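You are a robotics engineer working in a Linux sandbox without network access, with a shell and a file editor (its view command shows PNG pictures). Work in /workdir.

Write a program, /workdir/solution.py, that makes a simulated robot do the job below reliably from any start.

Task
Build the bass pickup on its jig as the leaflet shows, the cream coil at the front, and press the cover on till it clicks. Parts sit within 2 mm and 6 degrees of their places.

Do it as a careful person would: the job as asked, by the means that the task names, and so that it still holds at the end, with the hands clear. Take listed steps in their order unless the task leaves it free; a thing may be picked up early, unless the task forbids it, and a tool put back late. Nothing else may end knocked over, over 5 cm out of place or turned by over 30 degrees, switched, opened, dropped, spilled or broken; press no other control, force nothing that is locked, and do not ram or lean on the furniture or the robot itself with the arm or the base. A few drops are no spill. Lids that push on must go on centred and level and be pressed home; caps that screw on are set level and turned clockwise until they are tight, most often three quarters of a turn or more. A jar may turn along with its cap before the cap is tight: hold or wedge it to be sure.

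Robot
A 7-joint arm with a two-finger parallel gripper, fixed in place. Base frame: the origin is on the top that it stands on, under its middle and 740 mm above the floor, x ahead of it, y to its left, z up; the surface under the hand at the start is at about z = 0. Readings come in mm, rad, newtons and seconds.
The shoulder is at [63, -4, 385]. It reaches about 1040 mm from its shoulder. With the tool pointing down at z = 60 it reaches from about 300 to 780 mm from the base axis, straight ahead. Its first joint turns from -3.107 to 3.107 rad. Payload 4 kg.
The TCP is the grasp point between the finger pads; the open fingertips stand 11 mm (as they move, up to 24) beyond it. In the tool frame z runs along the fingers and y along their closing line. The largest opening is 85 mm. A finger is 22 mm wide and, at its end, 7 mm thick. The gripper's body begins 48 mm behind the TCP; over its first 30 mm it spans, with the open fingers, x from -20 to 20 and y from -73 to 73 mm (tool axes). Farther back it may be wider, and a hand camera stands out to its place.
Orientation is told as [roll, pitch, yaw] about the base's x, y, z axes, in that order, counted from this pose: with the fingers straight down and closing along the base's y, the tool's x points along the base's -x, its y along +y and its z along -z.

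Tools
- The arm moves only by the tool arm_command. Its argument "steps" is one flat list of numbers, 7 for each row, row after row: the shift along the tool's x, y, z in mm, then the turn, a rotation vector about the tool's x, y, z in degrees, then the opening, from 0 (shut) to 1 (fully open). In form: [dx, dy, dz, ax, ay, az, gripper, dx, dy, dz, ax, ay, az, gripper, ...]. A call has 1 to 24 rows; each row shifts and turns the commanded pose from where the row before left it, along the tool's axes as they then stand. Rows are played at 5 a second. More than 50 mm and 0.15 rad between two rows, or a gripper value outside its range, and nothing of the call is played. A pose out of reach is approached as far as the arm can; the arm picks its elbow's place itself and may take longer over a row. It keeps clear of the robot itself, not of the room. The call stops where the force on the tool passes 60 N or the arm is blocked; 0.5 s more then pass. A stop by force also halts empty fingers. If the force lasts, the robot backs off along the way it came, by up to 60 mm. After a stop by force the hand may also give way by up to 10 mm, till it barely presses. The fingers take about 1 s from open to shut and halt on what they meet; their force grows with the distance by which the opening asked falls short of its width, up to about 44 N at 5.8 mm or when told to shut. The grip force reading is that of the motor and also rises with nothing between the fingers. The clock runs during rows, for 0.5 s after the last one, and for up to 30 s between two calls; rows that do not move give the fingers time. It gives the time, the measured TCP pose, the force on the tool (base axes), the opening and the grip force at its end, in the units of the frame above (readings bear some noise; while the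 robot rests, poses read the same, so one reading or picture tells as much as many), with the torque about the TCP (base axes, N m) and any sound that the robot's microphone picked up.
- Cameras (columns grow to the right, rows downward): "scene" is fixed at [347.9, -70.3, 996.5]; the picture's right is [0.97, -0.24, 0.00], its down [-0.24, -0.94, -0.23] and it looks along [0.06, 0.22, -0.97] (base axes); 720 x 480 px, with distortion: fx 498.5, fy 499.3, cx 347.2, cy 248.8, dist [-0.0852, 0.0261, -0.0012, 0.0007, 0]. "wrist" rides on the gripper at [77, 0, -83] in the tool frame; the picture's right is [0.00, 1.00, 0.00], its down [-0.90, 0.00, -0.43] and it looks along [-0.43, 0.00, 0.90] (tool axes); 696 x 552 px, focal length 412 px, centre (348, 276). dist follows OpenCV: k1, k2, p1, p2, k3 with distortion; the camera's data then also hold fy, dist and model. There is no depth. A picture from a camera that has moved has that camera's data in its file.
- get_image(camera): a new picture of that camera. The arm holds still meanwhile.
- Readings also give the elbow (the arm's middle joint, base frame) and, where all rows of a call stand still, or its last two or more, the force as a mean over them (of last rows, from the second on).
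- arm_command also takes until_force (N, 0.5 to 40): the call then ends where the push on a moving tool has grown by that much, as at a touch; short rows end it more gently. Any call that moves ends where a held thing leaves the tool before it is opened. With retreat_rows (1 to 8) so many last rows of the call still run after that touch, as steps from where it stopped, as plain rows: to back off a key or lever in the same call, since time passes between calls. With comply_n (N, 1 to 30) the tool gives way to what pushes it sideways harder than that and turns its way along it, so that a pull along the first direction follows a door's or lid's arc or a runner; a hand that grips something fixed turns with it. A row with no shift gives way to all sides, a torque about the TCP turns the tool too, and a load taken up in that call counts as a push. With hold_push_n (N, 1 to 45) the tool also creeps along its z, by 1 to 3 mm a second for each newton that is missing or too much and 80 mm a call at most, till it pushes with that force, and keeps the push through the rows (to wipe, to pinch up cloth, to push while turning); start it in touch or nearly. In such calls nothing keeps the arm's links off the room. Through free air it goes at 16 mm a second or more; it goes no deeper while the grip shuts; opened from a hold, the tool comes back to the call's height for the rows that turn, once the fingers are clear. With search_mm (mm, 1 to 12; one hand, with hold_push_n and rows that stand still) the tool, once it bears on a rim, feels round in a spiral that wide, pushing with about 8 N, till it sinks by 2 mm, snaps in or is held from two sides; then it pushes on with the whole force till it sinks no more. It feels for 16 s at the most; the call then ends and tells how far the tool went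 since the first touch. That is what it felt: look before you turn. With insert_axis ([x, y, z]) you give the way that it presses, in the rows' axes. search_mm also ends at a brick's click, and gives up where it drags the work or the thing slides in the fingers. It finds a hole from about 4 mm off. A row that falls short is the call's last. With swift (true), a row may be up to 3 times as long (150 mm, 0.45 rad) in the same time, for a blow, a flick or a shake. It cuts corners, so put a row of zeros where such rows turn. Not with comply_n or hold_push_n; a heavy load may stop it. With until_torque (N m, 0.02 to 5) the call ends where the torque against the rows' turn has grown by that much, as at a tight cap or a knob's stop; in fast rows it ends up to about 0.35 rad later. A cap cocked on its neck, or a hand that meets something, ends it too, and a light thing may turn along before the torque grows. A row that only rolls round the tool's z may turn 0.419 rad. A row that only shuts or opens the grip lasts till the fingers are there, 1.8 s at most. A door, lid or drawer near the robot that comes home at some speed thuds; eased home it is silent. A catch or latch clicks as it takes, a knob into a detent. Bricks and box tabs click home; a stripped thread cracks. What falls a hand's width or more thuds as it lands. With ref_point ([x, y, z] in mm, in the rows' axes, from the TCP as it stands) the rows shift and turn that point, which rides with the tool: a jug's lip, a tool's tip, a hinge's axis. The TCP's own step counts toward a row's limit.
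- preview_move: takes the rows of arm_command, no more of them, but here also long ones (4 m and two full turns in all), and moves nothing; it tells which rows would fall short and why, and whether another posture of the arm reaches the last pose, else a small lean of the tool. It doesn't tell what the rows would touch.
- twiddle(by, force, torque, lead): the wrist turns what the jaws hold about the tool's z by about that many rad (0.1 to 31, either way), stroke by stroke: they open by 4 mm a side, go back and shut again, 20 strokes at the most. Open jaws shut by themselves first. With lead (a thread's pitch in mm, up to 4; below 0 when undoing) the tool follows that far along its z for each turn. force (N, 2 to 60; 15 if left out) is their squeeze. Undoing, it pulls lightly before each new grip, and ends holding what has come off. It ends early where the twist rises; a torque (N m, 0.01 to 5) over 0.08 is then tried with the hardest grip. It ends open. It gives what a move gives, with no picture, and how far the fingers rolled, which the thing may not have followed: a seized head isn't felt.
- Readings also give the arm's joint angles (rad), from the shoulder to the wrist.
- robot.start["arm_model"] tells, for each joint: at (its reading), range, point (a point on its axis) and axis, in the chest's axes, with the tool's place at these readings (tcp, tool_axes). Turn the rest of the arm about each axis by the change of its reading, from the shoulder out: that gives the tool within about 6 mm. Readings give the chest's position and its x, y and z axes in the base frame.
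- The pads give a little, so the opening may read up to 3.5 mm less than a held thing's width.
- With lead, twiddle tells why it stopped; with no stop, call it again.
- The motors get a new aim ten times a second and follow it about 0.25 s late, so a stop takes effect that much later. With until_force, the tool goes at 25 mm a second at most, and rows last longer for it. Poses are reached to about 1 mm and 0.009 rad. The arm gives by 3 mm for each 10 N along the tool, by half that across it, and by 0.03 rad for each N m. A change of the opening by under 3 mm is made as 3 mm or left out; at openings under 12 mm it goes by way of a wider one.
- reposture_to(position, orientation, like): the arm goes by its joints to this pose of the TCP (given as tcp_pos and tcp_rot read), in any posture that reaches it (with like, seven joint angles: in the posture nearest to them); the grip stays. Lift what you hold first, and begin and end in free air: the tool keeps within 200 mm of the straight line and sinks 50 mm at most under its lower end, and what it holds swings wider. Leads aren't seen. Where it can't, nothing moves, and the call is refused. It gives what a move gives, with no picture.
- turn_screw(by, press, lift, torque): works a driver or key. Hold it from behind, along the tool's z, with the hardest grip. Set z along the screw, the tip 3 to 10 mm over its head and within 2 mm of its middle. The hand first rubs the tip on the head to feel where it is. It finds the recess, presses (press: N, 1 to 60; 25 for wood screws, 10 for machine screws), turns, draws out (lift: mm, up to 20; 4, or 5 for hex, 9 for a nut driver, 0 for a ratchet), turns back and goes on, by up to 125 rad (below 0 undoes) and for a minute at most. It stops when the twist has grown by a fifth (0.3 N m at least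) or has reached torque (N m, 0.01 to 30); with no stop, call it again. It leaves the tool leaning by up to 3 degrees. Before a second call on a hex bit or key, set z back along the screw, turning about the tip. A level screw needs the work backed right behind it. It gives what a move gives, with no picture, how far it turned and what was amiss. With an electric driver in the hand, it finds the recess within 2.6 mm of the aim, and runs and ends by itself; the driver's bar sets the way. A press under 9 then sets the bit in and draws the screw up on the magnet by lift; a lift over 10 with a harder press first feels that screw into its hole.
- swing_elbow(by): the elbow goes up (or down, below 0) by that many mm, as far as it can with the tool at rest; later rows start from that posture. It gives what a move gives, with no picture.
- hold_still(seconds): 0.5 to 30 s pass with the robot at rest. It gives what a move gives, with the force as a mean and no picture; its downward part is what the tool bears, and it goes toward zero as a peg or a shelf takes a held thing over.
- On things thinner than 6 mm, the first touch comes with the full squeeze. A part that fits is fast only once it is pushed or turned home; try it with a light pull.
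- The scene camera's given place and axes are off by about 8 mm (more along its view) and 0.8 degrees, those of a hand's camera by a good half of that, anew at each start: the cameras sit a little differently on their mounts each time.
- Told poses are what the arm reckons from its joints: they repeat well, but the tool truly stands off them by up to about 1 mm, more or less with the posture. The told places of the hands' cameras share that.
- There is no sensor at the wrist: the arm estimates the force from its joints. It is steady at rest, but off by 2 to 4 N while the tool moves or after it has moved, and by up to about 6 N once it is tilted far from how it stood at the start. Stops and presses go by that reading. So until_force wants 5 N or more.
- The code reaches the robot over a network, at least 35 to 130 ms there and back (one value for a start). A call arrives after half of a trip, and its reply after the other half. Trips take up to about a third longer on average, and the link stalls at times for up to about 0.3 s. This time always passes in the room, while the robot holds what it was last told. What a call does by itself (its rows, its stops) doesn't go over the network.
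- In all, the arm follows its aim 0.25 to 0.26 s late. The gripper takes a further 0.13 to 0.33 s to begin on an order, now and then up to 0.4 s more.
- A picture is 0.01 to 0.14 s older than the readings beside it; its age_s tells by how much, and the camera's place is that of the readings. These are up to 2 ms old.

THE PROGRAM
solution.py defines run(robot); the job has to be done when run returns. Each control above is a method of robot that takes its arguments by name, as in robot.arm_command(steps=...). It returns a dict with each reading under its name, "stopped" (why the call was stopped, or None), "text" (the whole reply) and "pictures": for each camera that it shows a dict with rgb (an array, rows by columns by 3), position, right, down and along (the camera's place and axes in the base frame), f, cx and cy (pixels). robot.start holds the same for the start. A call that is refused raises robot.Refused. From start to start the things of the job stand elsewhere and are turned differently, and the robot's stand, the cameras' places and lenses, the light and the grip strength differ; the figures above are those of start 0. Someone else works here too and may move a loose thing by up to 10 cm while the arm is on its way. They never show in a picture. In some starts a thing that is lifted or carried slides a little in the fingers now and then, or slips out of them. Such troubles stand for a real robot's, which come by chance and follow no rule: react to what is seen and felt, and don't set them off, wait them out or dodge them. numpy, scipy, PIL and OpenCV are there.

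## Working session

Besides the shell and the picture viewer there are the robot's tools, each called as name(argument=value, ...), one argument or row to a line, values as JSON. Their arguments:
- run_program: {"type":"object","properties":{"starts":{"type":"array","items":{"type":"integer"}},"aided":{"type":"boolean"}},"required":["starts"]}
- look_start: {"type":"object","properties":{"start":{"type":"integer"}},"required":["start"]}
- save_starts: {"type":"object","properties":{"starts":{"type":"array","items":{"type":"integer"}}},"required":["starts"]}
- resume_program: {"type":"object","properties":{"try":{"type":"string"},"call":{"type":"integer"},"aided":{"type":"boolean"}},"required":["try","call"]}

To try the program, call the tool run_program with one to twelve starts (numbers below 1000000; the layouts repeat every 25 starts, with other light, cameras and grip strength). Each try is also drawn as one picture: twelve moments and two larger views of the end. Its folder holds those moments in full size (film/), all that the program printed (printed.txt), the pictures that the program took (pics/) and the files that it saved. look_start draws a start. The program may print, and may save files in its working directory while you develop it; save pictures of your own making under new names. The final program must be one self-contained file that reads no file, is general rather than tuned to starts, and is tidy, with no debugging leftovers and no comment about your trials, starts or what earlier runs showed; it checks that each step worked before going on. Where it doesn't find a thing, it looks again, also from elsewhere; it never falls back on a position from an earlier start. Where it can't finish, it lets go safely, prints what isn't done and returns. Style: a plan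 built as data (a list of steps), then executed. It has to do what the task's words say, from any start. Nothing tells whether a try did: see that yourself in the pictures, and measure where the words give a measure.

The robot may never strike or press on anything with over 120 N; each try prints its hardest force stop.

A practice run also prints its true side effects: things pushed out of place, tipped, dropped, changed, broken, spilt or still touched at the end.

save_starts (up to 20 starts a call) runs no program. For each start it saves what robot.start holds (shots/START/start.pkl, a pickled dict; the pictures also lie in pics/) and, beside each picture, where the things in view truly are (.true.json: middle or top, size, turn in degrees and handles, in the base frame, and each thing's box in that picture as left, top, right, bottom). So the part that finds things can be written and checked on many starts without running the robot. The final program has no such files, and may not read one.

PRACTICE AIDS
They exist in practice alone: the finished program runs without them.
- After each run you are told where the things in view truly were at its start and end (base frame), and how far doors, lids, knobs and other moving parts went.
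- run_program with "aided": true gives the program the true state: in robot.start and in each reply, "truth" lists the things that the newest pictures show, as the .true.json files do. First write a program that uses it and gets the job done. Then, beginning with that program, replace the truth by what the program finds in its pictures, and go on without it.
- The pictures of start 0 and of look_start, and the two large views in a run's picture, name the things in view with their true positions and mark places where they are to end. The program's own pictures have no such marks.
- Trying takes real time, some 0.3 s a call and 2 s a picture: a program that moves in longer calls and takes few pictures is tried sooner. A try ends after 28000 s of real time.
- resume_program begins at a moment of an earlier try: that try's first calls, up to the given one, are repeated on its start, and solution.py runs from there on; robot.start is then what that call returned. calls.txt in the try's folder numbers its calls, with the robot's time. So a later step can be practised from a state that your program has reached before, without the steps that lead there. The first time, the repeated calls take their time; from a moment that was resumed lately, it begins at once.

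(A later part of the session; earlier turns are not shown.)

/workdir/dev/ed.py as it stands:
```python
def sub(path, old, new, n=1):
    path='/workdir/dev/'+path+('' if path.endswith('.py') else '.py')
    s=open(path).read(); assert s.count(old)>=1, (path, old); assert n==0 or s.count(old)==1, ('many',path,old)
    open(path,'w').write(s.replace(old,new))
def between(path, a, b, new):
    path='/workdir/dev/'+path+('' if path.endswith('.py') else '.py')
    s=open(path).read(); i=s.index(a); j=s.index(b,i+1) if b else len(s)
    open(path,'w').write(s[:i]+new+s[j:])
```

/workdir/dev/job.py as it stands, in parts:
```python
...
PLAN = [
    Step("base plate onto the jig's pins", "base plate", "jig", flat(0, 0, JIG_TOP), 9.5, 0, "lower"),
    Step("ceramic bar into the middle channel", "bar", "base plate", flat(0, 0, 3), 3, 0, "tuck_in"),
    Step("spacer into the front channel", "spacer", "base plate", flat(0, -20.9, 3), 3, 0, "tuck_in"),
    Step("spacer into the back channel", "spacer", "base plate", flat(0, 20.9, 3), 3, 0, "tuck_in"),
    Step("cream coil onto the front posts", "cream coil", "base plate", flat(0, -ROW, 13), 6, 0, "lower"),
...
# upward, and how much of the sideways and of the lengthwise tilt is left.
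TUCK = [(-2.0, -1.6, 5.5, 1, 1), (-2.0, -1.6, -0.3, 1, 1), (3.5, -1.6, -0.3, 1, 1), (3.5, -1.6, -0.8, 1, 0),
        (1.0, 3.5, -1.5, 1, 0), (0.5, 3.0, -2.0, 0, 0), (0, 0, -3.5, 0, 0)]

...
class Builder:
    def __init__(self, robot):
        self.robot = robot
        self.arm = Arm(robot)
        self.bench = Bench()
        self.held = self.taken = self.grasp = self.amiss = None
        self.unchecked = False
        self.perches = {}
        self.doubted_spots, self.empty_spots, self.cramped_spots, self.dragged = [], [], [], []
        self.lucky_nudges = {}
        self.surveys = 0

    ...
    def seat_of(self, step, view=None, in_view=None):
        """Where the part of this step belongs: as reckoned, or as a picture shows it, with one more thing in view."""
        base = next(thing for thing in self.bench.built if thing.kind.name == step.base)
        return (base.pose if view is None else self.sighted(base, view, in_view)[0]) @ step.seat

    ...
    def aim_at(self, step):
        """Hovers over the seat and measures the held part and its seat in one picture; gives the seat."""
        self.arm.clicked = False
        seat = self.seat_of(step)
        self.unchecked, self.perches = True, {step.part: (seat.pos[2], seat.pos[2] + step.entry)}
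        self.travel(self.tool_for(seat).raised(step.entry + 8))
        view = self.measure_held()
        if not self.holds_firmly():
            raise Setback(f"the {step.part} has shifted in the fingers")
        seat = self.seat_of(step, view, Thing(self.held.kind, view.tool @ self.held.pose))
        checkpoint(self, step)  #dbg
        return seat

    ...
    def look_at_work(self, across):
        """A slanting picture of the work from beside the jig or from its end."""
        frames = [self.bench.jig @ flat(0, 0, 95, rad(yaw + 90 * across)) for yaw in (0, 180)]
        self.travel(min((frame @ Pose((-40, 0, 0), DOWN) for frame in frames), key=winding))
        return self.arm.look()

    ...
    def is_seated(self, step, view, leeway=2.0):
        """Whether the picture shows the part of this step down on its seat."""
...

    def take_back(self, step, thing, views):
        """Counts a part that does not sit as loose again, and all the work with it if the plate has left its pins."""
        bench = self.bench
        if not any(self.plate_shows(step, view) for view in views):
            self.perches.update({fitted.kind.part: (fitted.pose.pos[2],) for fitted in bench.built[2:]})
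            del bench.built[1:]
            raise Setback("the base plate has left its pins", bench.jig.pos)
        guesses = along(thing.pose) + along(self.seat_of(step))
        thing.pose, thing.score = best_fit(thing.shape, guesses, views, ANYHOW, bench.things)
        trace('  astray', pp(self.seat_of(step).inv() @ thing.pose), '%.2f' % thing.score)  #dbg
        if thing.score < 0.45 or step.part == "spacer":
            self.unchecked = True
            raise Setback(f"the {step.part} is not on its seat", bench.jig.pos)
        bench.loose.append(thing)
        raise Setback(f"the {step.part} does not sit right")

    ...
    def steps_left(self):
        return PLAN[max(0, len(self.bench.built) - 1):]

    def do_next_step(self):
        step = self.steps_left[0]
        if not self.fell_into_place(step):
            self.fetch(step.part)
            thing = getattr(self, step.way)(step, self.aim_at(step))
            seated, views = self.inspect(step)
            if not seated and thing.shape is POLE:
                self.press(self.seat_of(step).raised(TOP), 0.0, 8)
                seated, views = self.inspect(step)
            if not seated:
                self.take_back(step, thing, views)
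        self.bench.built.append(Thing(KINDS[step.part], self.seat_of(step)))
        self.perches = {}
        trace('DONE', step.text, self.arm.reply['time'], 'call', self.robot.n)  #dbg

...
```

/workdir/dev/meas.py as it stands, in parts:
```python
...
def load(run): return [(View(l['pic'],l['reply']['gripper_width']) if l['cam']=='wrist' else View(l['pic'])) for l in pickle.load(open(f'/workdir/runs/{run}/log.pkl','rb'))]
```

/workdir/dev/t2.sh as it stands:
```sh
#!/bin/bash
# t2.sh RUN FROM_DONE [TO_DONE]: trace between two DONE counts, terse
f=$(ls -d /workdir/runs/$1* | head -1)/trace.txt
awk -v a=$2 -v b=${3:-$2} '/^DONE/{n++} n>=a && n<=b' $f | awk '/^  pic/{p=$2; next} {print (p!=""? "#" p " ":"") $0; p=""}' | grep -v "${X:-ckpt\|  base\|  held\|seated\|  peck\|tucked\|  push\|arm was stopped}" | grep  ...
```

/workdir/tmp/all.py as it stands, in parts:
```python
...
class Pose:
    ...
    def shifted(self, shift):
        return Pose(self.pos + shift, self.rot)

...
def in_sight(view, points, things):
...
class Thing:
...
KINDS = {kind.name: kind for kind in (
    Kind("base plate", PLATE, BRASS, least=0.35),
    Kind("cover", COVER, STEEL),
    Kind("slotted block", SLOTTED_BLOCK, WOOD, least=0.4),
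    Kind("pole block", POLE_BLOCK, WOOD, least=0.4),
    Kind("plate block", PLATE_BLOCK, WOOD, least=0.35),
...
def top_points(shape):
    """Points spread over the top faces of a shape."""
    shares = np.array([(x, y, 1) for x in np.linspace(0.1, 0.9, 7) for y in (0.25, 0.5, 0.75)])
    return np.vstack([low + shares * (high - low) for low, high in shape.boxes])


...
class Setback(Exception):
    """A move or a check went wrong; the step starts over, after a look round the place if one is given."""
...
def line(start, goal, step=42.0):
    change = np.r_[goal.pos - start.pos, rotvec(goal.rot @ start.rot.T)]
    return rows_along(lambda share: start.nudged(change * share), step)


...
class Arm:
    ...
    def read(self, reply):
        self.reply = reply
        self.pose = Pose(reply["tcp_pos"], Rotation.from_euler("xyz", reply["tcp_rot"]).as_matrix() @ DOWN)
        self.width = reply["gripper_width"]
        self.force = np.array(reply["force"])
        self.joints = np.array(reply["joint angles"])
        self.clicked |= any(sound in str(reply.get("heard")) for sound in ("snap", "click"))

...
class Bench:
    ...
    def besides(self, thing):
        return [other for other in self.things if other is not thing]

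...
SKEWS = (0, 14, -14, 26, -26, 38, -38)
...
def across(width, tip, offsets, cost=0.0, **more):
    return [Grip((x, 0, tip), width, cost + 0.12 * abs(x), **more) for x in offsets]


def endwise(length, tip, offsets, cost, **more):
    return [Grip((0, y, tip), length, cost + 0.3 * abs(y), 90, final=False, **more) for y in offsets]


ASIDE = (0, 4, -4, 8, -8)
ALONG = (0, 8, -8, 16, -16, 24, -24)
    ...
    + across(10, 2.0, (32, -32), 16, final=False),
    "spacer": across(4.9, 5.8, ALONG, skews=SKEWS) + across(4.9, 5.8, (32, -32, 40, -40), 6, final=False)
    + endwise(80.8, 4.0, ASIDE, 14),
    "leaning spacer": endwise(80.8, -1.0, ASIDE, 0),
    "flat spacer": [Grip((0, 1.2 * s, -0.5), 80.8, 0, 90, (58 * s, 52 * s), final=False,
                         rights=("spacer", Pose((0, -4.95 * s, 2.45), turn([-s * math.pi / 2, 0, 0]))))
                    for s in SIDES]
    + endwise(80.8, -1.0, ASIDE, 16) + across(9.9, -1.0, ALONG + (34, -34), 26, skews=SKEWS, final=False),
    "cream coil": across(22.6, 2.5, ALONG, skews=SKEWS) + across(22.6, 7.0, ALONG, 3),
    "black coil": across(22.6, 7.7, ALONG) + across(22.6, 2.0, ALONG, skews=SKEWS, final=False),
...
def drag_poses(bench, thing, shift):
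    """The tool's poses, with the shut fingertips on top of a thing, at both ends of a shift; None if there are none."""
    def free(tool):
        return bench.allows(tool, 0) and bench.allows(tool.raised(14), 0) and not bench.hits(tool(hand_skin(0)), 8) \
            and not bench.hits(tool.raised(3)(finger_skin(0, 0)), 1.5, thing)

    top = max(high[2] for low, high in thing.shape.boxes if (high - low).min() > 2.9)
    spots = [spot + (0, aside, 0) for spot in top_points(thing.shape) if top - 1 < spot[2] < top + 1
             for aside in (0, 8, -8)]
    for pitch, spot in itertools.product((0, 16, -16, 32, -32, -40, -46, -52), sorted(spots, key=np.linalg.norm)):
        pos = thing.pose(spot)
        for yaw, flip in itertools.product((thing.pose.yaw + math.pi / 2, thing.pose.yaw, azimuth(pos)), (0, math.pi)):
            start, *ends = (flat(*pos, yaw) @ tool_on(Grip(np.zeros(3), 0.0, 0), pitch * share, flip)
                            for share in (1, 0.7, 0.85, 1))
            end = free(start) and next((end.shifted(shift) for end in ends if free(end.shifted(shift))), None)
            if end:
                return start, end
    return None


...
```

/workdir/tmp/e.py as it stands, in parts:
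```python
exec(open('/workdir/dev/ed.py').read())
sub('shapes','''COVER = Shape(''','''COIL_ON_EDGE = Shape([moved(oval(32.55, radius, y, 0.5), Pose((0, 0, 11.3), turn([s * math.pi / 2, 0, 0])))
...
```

```bash
cd /workdir; for s in 209 201 203 205; do echo == $s; grep "EXP\|SETBACK\|LOST" runs/043_start$s/trace.txt | sed "s/(' plate', 36, 0), //; s/('spacer', 34, 0)/ok/g; s/  */ /g; s/EXP //; s/\[ok, ok\]/OK/; s/SETBACK/!!/" | awk '{ if ($0 ~ /OK$/) {n[$1]++; last=$0} else print } END {for (k in n) printf "%s:%d ", k, n[k]; print last}' | cut -c1-150; done
```

```text
== 209
B [ 0.54 1.2 -0.6 ] w 5.2 dz -0.1 tip 7.6 pitch 8 [-1.4 0.1 10.5] [(' plate', 36, 1), ('spacer', 35, 1), ('spacer', 34, 5)]
C [0.49 0.6 0.6 ] w 4.9 dz 1.3 tip 7.7 pitch 8 [-2.1 1.8 13.1] [(' plate', 36, 1), ('spacer', 35, 1), ('spacer', 34, 31)]
!! the arm was stopped on its way
LOST spacer [331.12 251.85 56.76] [331.6 254.4 64.5]
!! no way to grasp the spacer
!! no way to grasp the spacer
!! the fingers missed the spacer
!! the fingers missed the spacer
A [ 0.38 -1.2 0.6 ] w 4.9 dz -0.8 tip 5.7 pitch 0 [-0.8 3. 8.5] [('spacer', 5, 180), ('spacer', 34, 1)]
B [0.03 0.6 0.6 ] w 5.2 dz -0.7 tip 5.5 pitch 1 [-2. -0.2 8.6] [(' plate', 36, 1), ('spacer', 5, 180), ('spacer', 34, 2)]
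C [ 1.08 -1.2 0.6 ] w 4.9 dz -0.9 tip 5.2 pitch 1 [-2.4 3.5 6.3] [(' plate', 36, 1), ('spacer', 5, 180), ('spacer', 34, 1)]
A [0.2 0.6 0.6] w 5.2 dz -0.1 tip 4.1 pitch 1 [-4. -2.8 11.2] [(' plate', 36, 1), ('spacer', 5, 180), ('spacer', 34, 1)]
B [-0.28 0.6 -0.6 ] w 5.2 dz -0.2 tip 4.1 pitch 1 [-1. 0.4 9.9] [(' plate', 36, 1), ('spacer', 5, 180), ('spacer', 34, 1)]
C [ 0.87 1.2 -0.6 ] w 5.2 dz 0.1 tip 3.7 pitch 1 [ 0. -2.3 8.7] [(' plate', 36, 2), ('spacer', 5, 180), ('spacer', 34, 1)]
A [-0.16 -1.2 0.6 ] w 5.2 dz 0.3 tip 3.5 pitch 0 [-0.9 1.4 8.8] [('spacer', 5, 180), ('spacer', 34, 1)]
B [-0.03 -1.2 -0.6 ] w 4.9 dz 0.5 tip 3.2 pitch 0 [0.7 2.8 8.7] [('spacer', 5, 180), ('spacer', 34, 1)]
C [0.02 0.6 0.6 ] w 5.2 dz 0.3 tip 3.4 pitch 1 [-1.4 -0.2 11.2] [('spacer', 5, 180), ('spacer', 34, 1)]
A [ 0.89 1.2 -0.6 ] w 5.2 dz -0.4 tip 3.7 pitch 0 [-4.2 -2.2 13.3] [(' plate', 36, 2), ('spacer', 5, 180), ('spacer', 34, 1)]
B [-0.24 -1.2 -0.6 ] w 5.2 dz -0.3 tip 3.6 pitch 0 [-0.7 1.4 9.4] [('spacer', 5, 180), ('spacer', 34, 1)]
C [0.44 0.6 0.6 ] w 5.2 dz 0.5 tip 3.3 pitch 1 [-2.1 -0.3 11.8] [(' plate', 36, 1), ('spacer', 5, 180), ('spacer', 34, 1)]
A [-0.43 -1.2 -0.6 ] w 4.9 dz 0.4 tip 3.1 pitch 1 [-1.4 2.8 9.5] [('spacer', 5, 180), ('spacer', 34, 1)]
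B [-0.83 -1.2 0.6 ] w 4.9 dz 0.8 tip 3.0 pitch 2 [-0.6 2.2 13.8] [(' plate', 36, 1), ('spacer', 5, 180), ('spacer', 35, 1)]
C [-0.72 -1.2 0.6 ] w 4.9 dz 0.8 tip 2.6 pitch 2 [-0.4 1.4 12.8] [('spacer', 5, 180), ('spacer', 35, 1)]
A [ 0.25 -1.2 -0.6 ] w 5.2 dz 0.8 tip 2.5 pitch 3 [-3. 1.7 12.6] [(' plate', 36, 1), ('spacer', 5, 180), ('spacer', 35, 1)]
B [-0.05 1.2 0.6 ] w 5.2 dz 1.3 tip 2.3 pitch 3 [ 0. -1.5 13.5] [(' plate', 36, 3), ('spacer', 5, 180), ('spacer', 35, 1)]
C [ 0.58 0.6 -0.6 ] w 5.2 dz 1.1 tip 2.5 pitch 3 [ 0.4 -1.6 11. ] [(' plate', 36, 2), ('spacer', 5, 180), ('spacer', 35, 1)]
A [ 0.4 0.6 -0.6] w 5.2 dz 1.3 tip 2.5 pitch 4 [-3. -3. 12.5] [(' plate', 36, 3), ('spacer', 5, 180), ('spacer', 35, 1)]
B [-0.07 0.6 0.6 ] w 5.2 dz 0.4 tip 3.0 pitch 3 [-3.9 1. 12. ] [(' plate', 36, 2), ('spacer', 5, 180), ('spacer', 35, 1)]
C [-0.12 -1.2 0.6 ] w 5.2 dz 0.9 tip 2.5 pitch 3 [-2.1 -0.1 11.7] [(' plate', 36, 1), ('spacer', 5, 180), ('spacer', 35, 1)]
A [ 0.53 -1.2 -0.6 ] w 5.2 dz 1.1 tip 2.3 pitch 2 [-1.8 1.2 15. ] [(' plate', 36, 1), ('spacer', 5, 180), ('spacer', 35, 1)]

== 201
B [-0.83 0.6 -0.6 ] w 5.1 dz -0.0 tip 5.2 pitch 1 [-1.8 1.3 7. ] [(' plate', 36, 1), ('spacer', 34, 1), ('spacer', 34, 2)]
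C [-0.62 -1.2 0.6 ] w 4.8 dz 1.0 tip 5.3 pitch 1 [0.1 1.7 6.6] [(' plate', 36, 1), ('spacer', 34, 1), ('spacer', 35, 2)]
A [0.25 0.6 0.6 ] w 5.1 dz -0.1 tip 5.0 pitch 1 [-2.5 2.7 8.5] [(' plate', 36, 1), ('spacer', 35, 1), ('spacer', 34, 1)]
B [-0.04 1.2 -0.6 ] w 4.8 dz 0.0 tip 4.9 pitch 1 [-2.8 1.5 4.9] [(' plate', 36, 1), ('spacer', 35, 1), ('spacer', 34, 1)]
C [-0.94 1.2 0.6 ] w 5.1 dz -0.4 tip 5.0 pitch 1 [-1.6 1.4 6.8] [(' plate', 36, 1), ('spacer', 35, 1), ('spacer', 34, 1)]
A [-0.1 1.2 0.6] w 5.1 dz -0.1 tip 5.1 pitch 1 [-2.6 0.9 7.6] [(' plate', 36, 1), ('spacer', 35, 1), ('spacer', 34, 2)]
B [-0.6 -1.2 0.6] w 4.8 dz -0.2 tip 5.0 pitch 1 [-1.5 1.9 7.2] [(' plate', 36, 1), ('spacer', 34, 1), ('spacer', 34, 1)]
C [-0.83 0.6 0.6 ] w 5.1 dz -0.4 tip 5.0 pitch 1 [-0.8 0.2 6.9] [(' plate', 36, 1), ('spacer', 34, 1), ('spacer', 34, 1)]
A [-0.19 0.6 0.6 ] w 5.1 dz -0.2 tip 5.0 pitch 1 [-0.9 1.5 5.9] [(' plate', 36, 1), ('spacer', 34, 1), ('spacer', 34, 1)]
B [ 0.06 -1.2 -0.6 ] w 4.8 dz -0.1 tip 4.8 pitch 1 [-1.2 1.5 9. ] [(' plate', 36, 1), ('spacer', 34, 1), ('spacer', 34, 1)]
C [-0.33 1.2 0.6 ] w 4.8 dz 0.2 tip 4.5 pitch 1 [-2.1 1.7 7.4] [(' plate', 36, 1), ('spacer', 35, 1), ('spacer', 34, 1)]
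A [-0.77 -1.2 0.6 ] w 4.8 dz -0.2 tip 4.7 pitch 1 [0.3 2.6 7.2] [ok, ('spacer', 34, 1)]
B [-0.03 0.6 -0.6 ] w 4.8 dz -0.2 tip 4.8 pitch 1 [-1.3 1.9 8.4] [(' plate', 36, 1), ('spacer', 35, 1), ('spacer', 34, 1)]
C [-0.83 0.6 -0.6 ] w 4.8 dz -0.1 tip 4.7 pitch 1 [0.4 0.3 4.5] [(' plate', 36, 1), ('spacer', 34, 1), ('spacer', 34, 1)]
A [-1.66 0.6 0.6 ] w 4.8 dz 0.1 tip 4.4 pitch 0 [-0.8 1.1 5.1] [(' plate', 36, 1), ('spacer', 34, 1), ('spacer', 34, 1)]
B [0.51 1.2 0.6 ] w 5.1 dz 0.3 tip 4.4 pitch 0 [-3.3 1.9 7.6] [(' plate', 36, 1), ('spacer', 35, 1), ('spacer', 34, 1)]
A [0.95 0.6 0.6 ] w 5.1 dz 0.1 tip 4.4 pitch 0 [-2.1 1. 7.4] [(' plate', 36, 1), ('spacer', 35, 1), ('spacer', 34, 1)]
B [0.62 0.6 0.6 ] w 5.1 dz -0.0 tip 4.4 pitch 0 [-2.1 1.6 6.5] [(' plate', 36, 1), ('spacer', 35, 1), ('spacer', 34, 1)]
C [0.4 0.6 0.6] w 4.8 dz -0.1 tip 4.9 pitch 0 [-1.5 1.3 4.4] [(' plate', 36, 1), ('spacer', 34, 1), ('spacer', 34, 1)]
A [-0.27 1.2 -0.6 ] w 4.8 dz 0.2 tip 4.4 pitch 1 [-0.7 1.2 8.2] [(' plate', 36, 1), ('spacer', 34, 1), ('spacer', 34, 1)]
B [ 0.5 -1.2 0.6] w 4.8 dz 0.3 tip 4.2 pitch 2 [0.5 3. 6.5] [ok, ('spacer', 34, 1)]
C [ 0.29 1.2 -0.6 ] w 4.8 dz 0.1 tip 4.1 pitch 2 [-1.6 0.6 6.7] [(' plate', 36, 1), ('spacer', 35, 1), ('spacer', 34, 1)]
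A [-0.31 -1.2 0.6 ] w 4.8 dz 0.2 tip 3.8 pitch 3 [-0.3 2.4 6.8] [(' plate', 36, 1), ('spacer', 34, 1), ok]
C:1 C [-0.72 -1.2 -0.6 ] w 4.8 dz -0.1 tip 4.5 pitch 0 [-0.5 3. 5.5] OK
== 203
B [ 0.44 -1.2 0.6 ] w 5.2 dz -0.4 tip 9.4 pitch 16 [ 1.4 0.4 11.6] [ok, ('spacer', 34, 1)]
C [-0.59 1.2 -0.6 ] w 5.2 dz -0.4 tip 9.3 pitch 16 [-0.1 -0.6 8.3] [(' plate', 36, 1), ('spacer', 34, 1), ('spacer', 34, 4)]
A [-0.07 0.6 -0.6 ] w 5.2 dz -0.3 tip 9.0 pitch 15 [ 0.3 2.1 10.4] [(' plate', 36, 1), ('spacer', 35, 1), ('spacer', 34, 3)]
B [-0.89 0.6 0.6 ] w 5.2 dz -1.0 tip 9.0 pitch 15 [ 0.7 0.2 11.1] [(' plate', 36, 1), ('spacer', 34, 1), ('spacer', 34, 1)]
C [0.11 0.6 0.6 ] w 5.2 dz -0.7 tip 8.6 pitch 14 [1. 3.3 8.5] [ok, ('spacer', 34, 1)]
A [-0.7 -1.2 -0.6] w 4.8 dz -0.5 tip 8.0 pitch 14 [ 1. 1.6 11.7] [(' plate', 36, 1), ('spacer', 34, 1), ('spacer', 34, 1)]
B [0.71 0.6 0.6 ] w 5.2 dz -0.6 tip 7.4 pitch 14 [-1.2 0.7 11. ] [(' plate', 36, 1), ('spacer', 35, 1), ('spacer', 34, 1)]
C [ 0.45 1.2 -0.6 ] w 5.2 dz -0.4 tip 6.9 pitch 14 [-1.7 1.1 12.4] [(' plate', 36, 1), ('spacer', 35, 1), ('spacer', 34, 2)]
A [-0.78 0.6 -0.6 ] w 5.2 dz -0.3 tip 6.8 pitch 14 [-1.7 -0.3 11.4] [(' plate', 36, 1), ('spacer', 35, 1), ('spacer', 34, 2)]
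B [-0.75 1.2 0.6 ] w 5.2 dz -0.1 tip 6.7 pitch 14 [-1.1 -0.8 11.7] [(' plate', 36, 1), ('spacer', 35, 1), ('spacer', 34, 1)]
C [ 0.57 1.2 -0.6 ] w 5.2 dz 0.2 tip 6.5 pitch 14 [-0.3 1.2 11.1] [(' plate', 36, 1), ('spacer', 35, 1), ('spacer', 34, 2)]
A [-0.88 0.6 0.6 ] w 5.2 dz 0.1 tip 6.4 pitch 14 [ 1.5 -0.2 12.4] [(' plate', 36, 2), ('spacer', 35, 2), ('spacer', 34, 1)]
B [ 0.11 -1.2 -0.6 ] w 5.2 dz -0.2 tip 6.3 pitch 14 [ 2.4 -0.5 11.2] [ok, ('spacer', 34, 2)]
C [ 0.01 0.6 -0.6 ] w 5.2 dz 0.0 tip 6.3 pitch 14 [ 0. -0.6 10.7] [ok, ('spacer', 34, 2)]
A [-0.11 0.6 -0.6 ] w 5.2 dz 0.3 tip 6.0 pitch 15 [ 1.2 -1.3 12. ] [ok, ('spacer', 34, 3)]
B [ 0.76 1.2 -0.6 ] w 5.2 dz -0.3 tip 6.3 pitch 15 [ 0.8 0.9 11.5] [ok, ('spacer', 34, 2)]
C [ 0.39 -1.2 0.6 ] w 5.2 dz 0.3 tip 6.1 pitch 15 [ 2.3 1.3 11. ] [ok, ('spacer', 34, 1)]
A [-0.36 -1.2 -0.6 ] w 5.2 dz 0.3 tip 6.0 pitch 16 [ 1.7 -2.2 13.4] [ok, ('spacer', 34, 1)]
B [ 0.47 0.6 -0.6 ] w 5.2 dz 0.3 tip 6.0 pitch 16 [ 1. 0.7 12.9] [ok, ('spacer', 34, 2)]
C [-0.19 -1.2 -0.6 ] w 4.8 dz 0.0 tip 6.2 pitch 16 [ 1.7 0. 10.5] [ok, ('spacer', 35, 1)]
A [ 0.8 -1.2 -0.6] w 5.2 dz 0.3 tip 6.0 pitch 17 [ 2.9 2.2 13.1] [ok, ('spacer', 35, 1)]
B [-0.61 0.6 -0.6 ] w 5.2 dz 0.3 tip 5.8 pitch 18 [ 1.1 -0.4 15.2] [ok, ('spacer', 35, 3)]
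C [ 0.25 1.2 -0.6 ] w 5.2 dz 0.7 tip 6.1 pitch 19 [-1.3 1.6 13. ] [ok, ('spacer', 35, 2)]
A [-0.73 -1.2 -0.6 ] w 5.2 dz 0.5 tip 6.0 pitch 18 [ 3.2 0.4 11.8] [ok, ('spacer', 35, 2)]

== 205
B [-0.2 -1.2 0.6] w 5.3 dz -1.1 tip 5.8 pitch 0 [3.8 0.8 7.7] [ok, ('spacer', 34, 2)]
C [0.4 1.2 0.6] w 5.3 dz -0.3 tip 5.2 pitch 0 [0.5 3.4 6.5] [(' plate', 36, 1), ('spacer', 35, 1), ('spacer', 34, 1)]
A [-0.11 -1.2 0.6 ] w 5.3 dz -0.3 tip 5.0 pitch 0 [ 2. -0.2 5.4] [(' plate', 36, 1), ('spacer', 34, 1), ('spacer', 34, 1)]
B [ 0.53 0.6 -0.6 ] w 5.3 dz -0.2 tip 5.0 pitch 1 [1.7 3.1 6.2] [(' plate', 36, 1), ('spacer', 34, 1), ('spacer', 34, 1)]
C [0.59 1.2 0.6 ] w 5.3 dz -0.2 tip 5.0 pitch 1 [3.2 2.1 8.1] [(' plate', 36, 1), ('spacer', 35, 1), ('spacer', 34, 2)]
A [-0.08 0.6 -0.6 ] w 4.8 dz -0.7 tip 5.5 pitch 1 [2. 1.8 5.9] [(' plate', 36, 1), ('spacer', 34, 1), ('spacer', 34, 1)]
B [-0.65 0.6 -0.6 ] w 5.3 dz -0.3 tip 4.9 pitch 1 [1.6 0.1 7.6] [(' plate', 36, 1), ('spacer', 35, 1), ('spacer', 34, 1)]
C [ 0.33 1.2 -0.6 ] w 5.3 dz 0.0 tip 4.7 pitch 1 [1.1 3.4 7. ] [(' plate', 36, 1), ('spacer', 35, 1), ('spacer', 34, 1)]
A [-0.46 0.6 -0.6 ] w 5.3 dz -0.5 tip 5.2 pitch 2 [1. 1.1 6.9] [(' plate', 36, 1), ('spacer', 34, 1), ('spacer', 34, 1)]
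B [-0.36 0.6 -0.6 ] w 5.3 dz -0.8 tip 5.6 pitch 2 [0.5 0.9 7.2] [(' plate', 36, 1), ('spacer', 34, 1), ('spacer', 34, 1)]
C [-0.7 1.2 0.6] w 5.3 dz -0.2 tip 5.0 pitch 2 [-1.7 -0.3 6.1] [(' plate', 36, 1), ('spacer', 35, 1), ('spacer', 34, 1)]
A [ 0.22 1.2 -0.6 ] w 5.3 dz -0.4 tip 5.1 pitch 3 [-0.1 1.5 5.9] [(' plate', 36, 1), ('spacer', 34, 1), ('spacer', 34, 1)]
B [-0.43 0.6 -0.6 ] w 5.3 dz -0.2 tip 4.7 pitch 3 [1.3 0.5 6. ] [(' plate', 36, 1), ('spacer', 34, 1), ('spacer', 34, 1)]
C [-0.99 0.6 0.6 ] w 5.3 dz -0.7 tip 5.1 pitch 3 [-2.5 -1.1 3.7] [(' plate', 36, 1), ('spacer', 35, 1), ('spacer', 34, 1)]
A [-0.14 -1.2 0.6 ] w 5.3 dz -1.0 tip 5.0 pitch 3 [1.5 0.3 6.5] [(' plate', 36, 1), ('spacer', 35, 1), ('spacer', 34, 1)]
B [ 0.69 0.6 -0.6 ] w 5.3 dz 0.1 tip 4.4 pitch 3 [-1.1 2. 6. ] [(' plate', 36, 1), ('spacer', 35, 1), ('spacer', 34, 1)]
C [-0.62 -1.2 0.6 ] w 4.8 dz -0.4 tip 4.8 pitch 3 [ 0.8 -1. 4. ] [(' plate', 36, 1), ('spacer', 34, 1), ('spacer', 34, 1)]
A [ 0.57 -1.2 -0.6 ] w 5.3 dz -0.0 tip 4.7 pitch 4 [2.6 1.7 6.2] [(' plate', 36, 1), ('spacer', 34, 1), ('spacer', 34, 1)]
B [ 0.84 -1.2 0.6 ] w 5.3 dz -0.1 tip 4.9 pitch 3 [3.4 2.4 7.5] [(' plate', 36, 1), ('spacer', 34, 1), ('spacer', 34, 2)]
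C [-1.03 0.6 0.6 ] w 5.3 dz 0.8 tip 4.6 pitch 3 [ 2.7 -1.4 8.1] [(' plate', 36, 2), ('spacer', 35, 2), ('spacer', 34, 2)]
A [ 0.18 -1.2 0.6 ] w 5.3 dz 1.0 tip 5.2 pitch 3 [2.1 2. 8.3] [(' plate', 37, 3), ('spacer', 36, 3), ('spacer', 34, 2)]
B [-0.25 0.6 -0.6 ] w 5.3 dz -1.8 tip 8.0 pitch 4 [ 1.5 -0.7 5.9] [ok, ('spacer', 34, 2)]
C [ 2.11 0.6 -0.6 ] w 5.3 dz -1.1 tip 7.5 pitch 5 [1.9 3.2 6.8] [ok, ('spacer', 34, 3)]
A [0.67 1.2 0.6 ] w 5.3 dz -0.9 tip 7.1 pitch 5 [0.3 1.2 4.9] [(' plate', 36, 1), ('spacer', 34, 1), ('spacer', 34, 4)]
```

```bash
cd /workdir; X='ckpt\|  base\|  held\|tucked\|arm was stopped\|EXP' S='pole\|stock tray\|stock cover\|stock plate\|stock black\|stock slot\|stock cream' dev/t2.sh 043_start209 3 3 | head -40; cat > tmp/q.py <<'EOF'
exec(open('/workdir/dev/lib.py').read())
L=pickle.load(open('/workdir/runs/043_start209/log.pkl','rb'))
last=None
for i,l in enumerate(L):
    t=[(t['centre'],t['yaw'],t['tilt']) for t in l['truth'] or [] if 'spacer' in t['name']]
    if t!=last and 28<i<66: print(i,t)
    last=t
EOF
python tmp/q.py
```

```text
DONE spacer into the front channel 200.5 call 92
#30 again spacer [((0.8), '(132.3 357.7 8.5 | 0 0 1.3)', ), ((0.8), '(132.3 357.7 8.5 | 0 0 1.3)', )]
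take spacer tool (141.7 357.9 39.5 | 0 -8.0 -178.6) 4.9 12.5 T
 shut (-0.1 0.4 0.3 | 0.1 0 0) 4.9 28.7
 ! 110 234.2 stopped in row 4: the held thing left the tool [] {}
 short stopped in row 4: the held thing left the tool [ 0.4 0.5 -7.5] [ 0.8 0.8 0.2 2.0 -0.6 0.5 -0.09]
LOST spacer [331.1 251.8 56.76] [331.6 254.4 64.5]
 stock spacer 0.7 (319.8 214.1 31.4 | 0 0 0)
!! no way to grasp the spacer
 stock spacer 0.7 (319.7 214.2 31.4 | 0 0 0)
drag spacer (0 2.6 35.8 | 0 16.0 90.0) [56. -0.8 -0.43]
 dragged [37.2 0.1 -1.65] [-31.8 5.5 18. ]
!! no way to grasp the spacer
 stock leaning spacer 0.7 (319.6 253.2 29.7 | 0 0 -179.9)
 seated (-0.1 -0.2 4.4 | 0 0.2 0) 0.5 [0.1 0.2 4.55]
#46 again leaning spacer [((0.6), '(320.3 251.5 29.7 | 0 0 179.9)', F), ((0.5), '(317.3 250.7 29.7 | 0 0 179.9)', )]
take leaning spacer tool (317.3 258.5 42.6 | 0 -8.0 -90.0) 80.8 85 F
 shut (0.1 -1.7 1.7 | 0.1 -0.2 0) 80.9 30.8
aside (460.1 109.6 -0.1 | 0 0 15.3)
 down [ 0.2 -0.2 -1.28] [-1.3 0.5 3.7]
#48 again flat spacer [((0.6), '(461.3 112.0 0 | 0 0 15.7)', ), ((0.5), '(461.2 112.0 0 | 0 0 15.7)', )]
take flat spacer tool (463.5 104.2 15.4 | 0 58.0 -74.2) 80.8 85 F
 shut (-0.3 0 1.1 | 0 0 0) 80.9 31.3
aside (480.0 69.5 -0.1 | 0 0 -170.6)
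 down [ 0.4 -0.1 0.47] [-0.8 -1.1 2.4]
#50 again spacer [((0.6), '(485.1 68.3 0 | 0 0 7.8)', ), ((0.6), '(485.7 63.5 -0.1 | 0 0 7.9)', )]
take spacer tool (485.1 68.3 29.6 | 0 0 -172.1) 4.9 17 T
 shut (-0.5 -0.1 -0.1 | 0.1 0.1 -0.2) 0 23.0
 miss (-0.5 -0.1 -0.1 | 0.1 0.1 -0.2) 0.0
!! the fingers missed the spacer
#51 again spacer [((0.6), '(485.6 68.3 0 | 0 0 7.8)', ), ((0.6), '(485.9 63.5 0 | 0 0 7.8)', )]
take spacer tool (493.5 69.4 29.6 | 0 0 -172.1) 4.9 17 T
 shut (-0.4 0.1 0.5 | -0.2 -0.1 -0.1) 0 25.1
 miss (-0.4 0.1 0.5 | -0.2 -0.1 -0.1) 0.0
!! the fingers missed the spacer
 stock flat spacer 0.8 (481.2 65.1 -0.2 | 0 0 7.9)
#56 again flat spacer [((0.9), '(481.1 65.6 -0.1 | 0 0 7.8)', ), ((0.8), '(481.1 65.7 -0.1 | 0 0 7.8)', )]
take flat spacer tool (482.2 57.6 15.3 | 0 58.0 -82.1) 80.8 85 F
 shut (-0.5 0.1 0.6 | 0.2 -0.2 0) 80.9 31.2
aside (480.0 29.5 -0.1 | 0 0 -175.9)
29 [([320.0, 210.0, 34.0], 0.0, 0), ([132.0, 358.0, 14.0], 1.0, 0)]
31 [([320.0, 210.0, 34.0], 0.0, 0), ([320.0, 251.0, 45.0], 0.0, 0)]
32 [([320.0, 210.0, 34.0], 0.0, 0), ([320.0, 251.0, 46.0], 0.0, 4)]
33 [([320.0, 214.0, 37.0], 0.0, 0), ([321.0, 252.0, 34.0], 0.0, 26)]
41 [([344.0, 214.0, 37.0], 0.0, 0), ([321.0, 252.0, 34.0], 0.0, 23)]
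47 [([331.0, 163.0, 5.0], -13.0, 180), ([317.0, 254.0, 90.0], 0.0, 1)]
48 [([331.0, 163.0, 5.0], -13.0, 180), ([460.0, 111.0, 5.0], -164.0, 0)]
49 [([331.0, 163.0, 5.0], -13.0, 180), ([468.0, 88.0, 48.0], -164.0, 0)]
50 [([331.0, 163.0, 5.0], -13.0, 180), ([481.0, 65.0, 3.0], 8.0, 90)]
57 [([331.0, 163.0, 5.0], -13.0, 180), ([485.0, 40.0, 46.0], 8.0, 90)]
58 [([331.0, 163.0, 5.0], -13.0, 180), ([480.0, 28.0, 5.0], -177.0, 0)]
59 [([331.0, 163.0, 5.0], -13.0, 180), ([320.0, 251.0, 44.0], -180.0, 2)]
60 [([331.0, 163.0, 5.0], -13.0, 180), ([320.0, 250.0, 45.0], 180.0, 1)]
61 [([331.0, 163.0, 5.0], -13.0, 180), ([320.0, 251.0, 46.0], 180.0, 2)]
62 [([331.0, 163.0, 5.0], -13.0, 180), ([320.0, 250.0, 46.0], -180.0, 1)]
63 [([331.0, 163.0, 5.0], -13.0, 180), ([320.0, 251.0, 45.0], 180.0, 1)]
65 [([331.0, 163.0, 5.0], -13.0, 180), ([319.0, 251.0, 46.0], -180.0, 1)]
```

```bash
cd /workdir; python - <<'EOF'
exec(open('/workdir/dev/ed.py').read())
sub('grasp','''    "spacer": across(4.9, 5.8, ALONG, skews=SKEWS) + across(4.9, 5.8, (32, -32, 40, -40), 6, final=False)
    + endwise(80.8, 4.0, ASIDE, 14),
    "leaning spacer": endwise(80.8, -1.0, ASIDE, 0),
''','''    "spacer": across(4.9, 4.5, ALONG) + across(4.9, 5.8, ALONG, 8, skews=SKEWS)
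    + across(4.9, 5.8, (32, -32, 40, -40), 14, final=False) + endwise(80.8, 4.0, ASIDE + (10.5, -10.5), 22)
    + across(4.9, 7.9, ALONG, 30, final=False),
    "leaning spacer": endwise(80.8, -1.0, ASIDE, 0),
''')
sub('grasp','''    + endwise(80.8, -1.0, ASIDE, 16) + across(9.9, -1.0, ALONG + (34, -34), 26, skews=SKEWS, final=False),
''','''    + endwise(80.8, -1.0, ASIDE + (12, -12), 16) + across(9.9, -1.0, ALONG + (34, -34), 26, skews=SKEWS, final=False),
''')
sub('grasp','''            end = free(start) and next((end.shifted(shift) for end in ends if free(end.shifted(shift))), None)
            if end:
                return start, end
''','''            for end in ends if free(start) else ():
                if all(map(free, line(start, end.shifted(shift), 7.0))):
                    return start, end.shifted(shift)
''')
sub('job','''TUCK = [(-2.0, -1.6, 5.5, 1, 1), (-2.0, -1.6, -0.3, 1, 1), (3.5, -1.6, -0.3, 1, 1), (3.5, -1.6, -0.8, 1, 0),
        (1.0, 3.5, -1.5, 1, 0), (0.5, 3.0, -2.0, 0, 0), (0, 0, -3.5, 0, 0)]''','''TUCK = [(-2.0, -2.0, 5.5, 1, 1), (-2.0, -2.0, -0.3, 1, 1), (3.5, -2.0, -0.3, 1, 1), (3.5, -2.0, -0.8, 1, 0),
        (1.0, 3.0, -1.3, 1, 0), (0.5, 2.4, -1.6, 0, 0), (0, 0, -2.5, 0, 0)]''')
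sub('job','''        self.unchecked = False
        self.perches = {}
        self.doubted''','''        self.unchecked = self.jolted = False
        self.fitted, self.perches = {}, {}
        self.doubted''')
sub('job','''        self.unchecked, self.perches = True, {step.part: (seat.pos[2], seat.pos[2] + step.entry)}
''','''        self.unchecked = self.jolted = True
        self.perches[step.part] = (seat.pos[2], seat.pos[2] + step.entry)
''')
sub('job','''    def take_back(self, step, thing, views):
''','''    def unfit(self, steps):
        """Counts the parts of these steps as loose again, to be sought on the work too."""
        for step in steps:
            thing = self.fitted.pop(step)
            self.bench.built.remove(thing)
            self.perches[step.part] = (thing.pose.pos[2], thing.pose.pos[2] + step.entry)

    def recheck_strips(self):
        """After a mishap over the work, checks that the strips which still lie open are in their channels."""
        def shows(view, thing):
            return in_sight(view, thing.pose(top_points(thing.shape)), self.bench.besides(thing)).mean() > 0.6

        strips = {step: thing for step, thing in self.fitted.items() if step.way == "tuck_in"}
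        views = [self.look_at_work(across) for across in (True, False) if strips and PLAN[5] not in self.fitted]
        gone = [step for step, thing in strips.items() if views and all(shows(view, thing) for view in views)
                and not any(self.is_seated(step, view) for view in views)]
        self.jolted = False
        if gone:
            self.unfit(gone)
            raise Setback(f"the {gone[0].part} has left its channel", self.bench.jig.pos)

    def take_back(self, step, thing, views):
''')
sub('job','''            self.perches.update({fitted.kind.part: (fitted.pose.pos[2],) for fitted in bench.built[2:]})
            del bench.built[1:]
''','''            self.unfit(list(self.fitted))
''')
sub('job','''        return PLAN[max(0, len(self.bench.built) - 1):]
''','''        return [step for step in PLAN if step not in self.fitted]
''')
sub('job','''        step = self.steps_left[0]
        if not self.fell''','''        step = self.steps_left[0]
        if self.jolted and self.held is None:
            self.recheck_strips()
        if not self.fell''')
sub('job','''        self.bench.built.append(Thing(KINDS[step.part], self.seat_of(step)))
        self.perches = {}
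''','''        self.fitted[step] = Thing(KINDS[step.part], self.seat_of(step))
        self.bench.built.append(self.fitted[step])
        self.perches.pop(step.part, None)
        self.jolted = False
''')
EOF
grep -n "def is_seated" -A18 dev/job.py; grep -n "def plate_shows" -A5 dev/job.py
```

```text
447:    def is_seated(self, step, view, leeway=2.0):
448-        """Whether the picture shows the part of this step down on its seat."""
449-        kind = KINDS[step.part]
450-        seat = self.seat_of(step, view, Thing(kind, self.seat_of(step)))
451-        upright = kind.shape is POLE
452-        guesses = [seat @ Pose((0, 0, rise), turn([0, pitch * rise / 40, 0])) for rise in (0, 1.5, 3, 6)
453-                   for pitch in ((0, 1, -1) if 0 < rise < 6 and not upright else (0,))]
454-        slack = IN_HOLE if upright else ON_SEAT
455-        pose, score = best_fit(kind.shape, guesses, [view], slack, self.bench.built, (4, 2.5, 1.5), doubt=0.01)
456-        foot = corners_of(kind.shape.boxes[:1])[0, ::2]
457-        off = seat.inv()(pose(foot)) - foot
458-        trace('  seated', pp(seat.inv() @ pose), '%.2f' % score, np.abs(off).max(0))  #dbg
459-        return score > 0.25 and (off < (1.8, 1.5, 1.5)).all() and (off > (-1.8, -1.5, -2.5)).all() \
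460-            and tint_fits(Thing(kind, pose), [view], self.bench.hue, self.bench.built, leeway) \
461-            and self.plate_shows(step, view)
462-
463-    def inspect(self, step):
464-        """Tells whether the part sits, by its click or by a picture from one of two sides; gives the pictures too."""
465-        views, seated = [], self.arm.clicked and step.way == "snap_on"
442:    def plate_shows(self, step, view):
443-        """Whether the plate, once fitted, still shows on its pins."""
444-        newest = Thing(KINDS[step.part], self.seat_of(step))
445-        return step is PLAN[0] or self.sighted(self.bench.built[1], view, newest)[1] > 0.39
446-
447-    def is_seated(self, step, view, leeway=2.0):
```

```bash
cd /workdir && cat dev/ORDER && wc -l dev/*.py && cat dev/mk.sh && cat dev/final.py && cat dev/ed.py
```

```text
core kin vis0 shapes vis1 fit find arm bench grasp job
   126 dev/arm.py
    40 dev/base.py
   108 dev/bench.py
    98 dev/core.py
   142 dev/core_old.py
    12 dev/e1.py
    28 dev/e2.py
    24 dev/e3.py
    27 dev/e4.py
    23 dev/e5.py
     8 dev/ed.py
    20 dev/final.py
   197 dev/find.py
    87 dev/fit.py
   220 dev/grasp.py
    34 dev/inj.py
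   603 dev/job.py
   108 dev/kin.py
    66 dev/lib.py
    59 dev/meas.py
    13 dev/mont.py
    18 dev/rs.py
    36 dev/s1.py
    65 dev/shapes.py
   153 dev/vis0.py
   156 dev/vis0_old.py
    67 dev/vis1.py
    16 dev/x1.py
    19 dev/x2.py
    13 dev/x3.py
     1 dev/x4.py
     2 dev/x5.py
    31 dev/x6.py
  2620 total
#!/bin/bash
cd /workdir/dev; for n in $(cat ORDER) "$@"; do cat $n.py; done > ../solution.py; python -m py_compile ../solution.py && wc -l ../solution.py
import re,collections,ast,sys
mods=open('/workdir/dev/ORDER').read().split()
src=open('/workdir/dev/head.txt').read()+''.join(open(f'/workdir/dev/{n}.py').read() for n in mods)
lines=[l.rstrip() for l in src.split('\n') if not l.rstrip().endswith('#dbg')]
s=re.sub(r'\n{4,}','\n\n\n','\n'.join(lines)).rstrip()+'\n'
out=sys.argv[1] if len(sys.argv)>1 else '/workdir/solution.py'
open(out,'w').write(s)
tree=ast.parse(s)
words=collections.Counter(n.id if isinstance(n,ast.Name) else n.attr for n in ast.walk(tree) if isinstance(n,(ast.Name,ast.Attribute)) and isinstance(n.ctx,ast.Load))
for n in ast.walk(tree):
    name=n.name if isinstance(n,(ast.FunctionDef,ast.ClassDef)) else (n.id if isinstance(n,ast.Name) else n.attr) if isinstance(n,(ast.Name,ast.Attribute)) and isinstance(n.ctx,ast.Store) else n.name.split('.')[-1] if isinstance(n,ast.alias) else None
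    if name and not words[name] and not name.startswith('_'): print('unused',name,getattr(n,'lineno',''))
    if isinstance(n,ast.FunctionDef):
        loads={m.id for m in ast.walk(n) if isinstance(m,ast.Name) and isinstance(m.ctx,ast.Load)}
        st={m.id for m in ast.walk(n) if isinstance(m,ast.Name) and isinstance(m.ctx,ast.Store)}|{a.arg for a in n.args.args}|{m.name for m in ast.walk(n) if isinstance(m,ast.ExceptHandler) and m.name}
        u=st-loads-{'_','self'}
        if u: print('unused in',n.name,u)
L=s.split('\n'); print(len(L),'lines; long:',sum(len(l)>120 for l in L))
for i,l in enumerate(L):
    if len(l)>120: print(i+1,l)
def sub(path, old, new, n=1):
    path='/workdir/dev/'+path+('' if path.endswith('.py') else '.py')
    s=open(path).read(); assert s.count(old)>=1, (path, old); assert n==0 or s.count(old)==1, ('many',path,old)
    open(path,'w').write(s.replace(old,new))
def between(path, a, b, new):
    path='/workdir/dev/'+path+('' if path.endswith('.py') else '.py')
    s=open(path).read(); i=s.index(a); j=s.index(b,i+1) if b else len(s)
    open(path,'w').write(s[:i]+new+s[j:])
```

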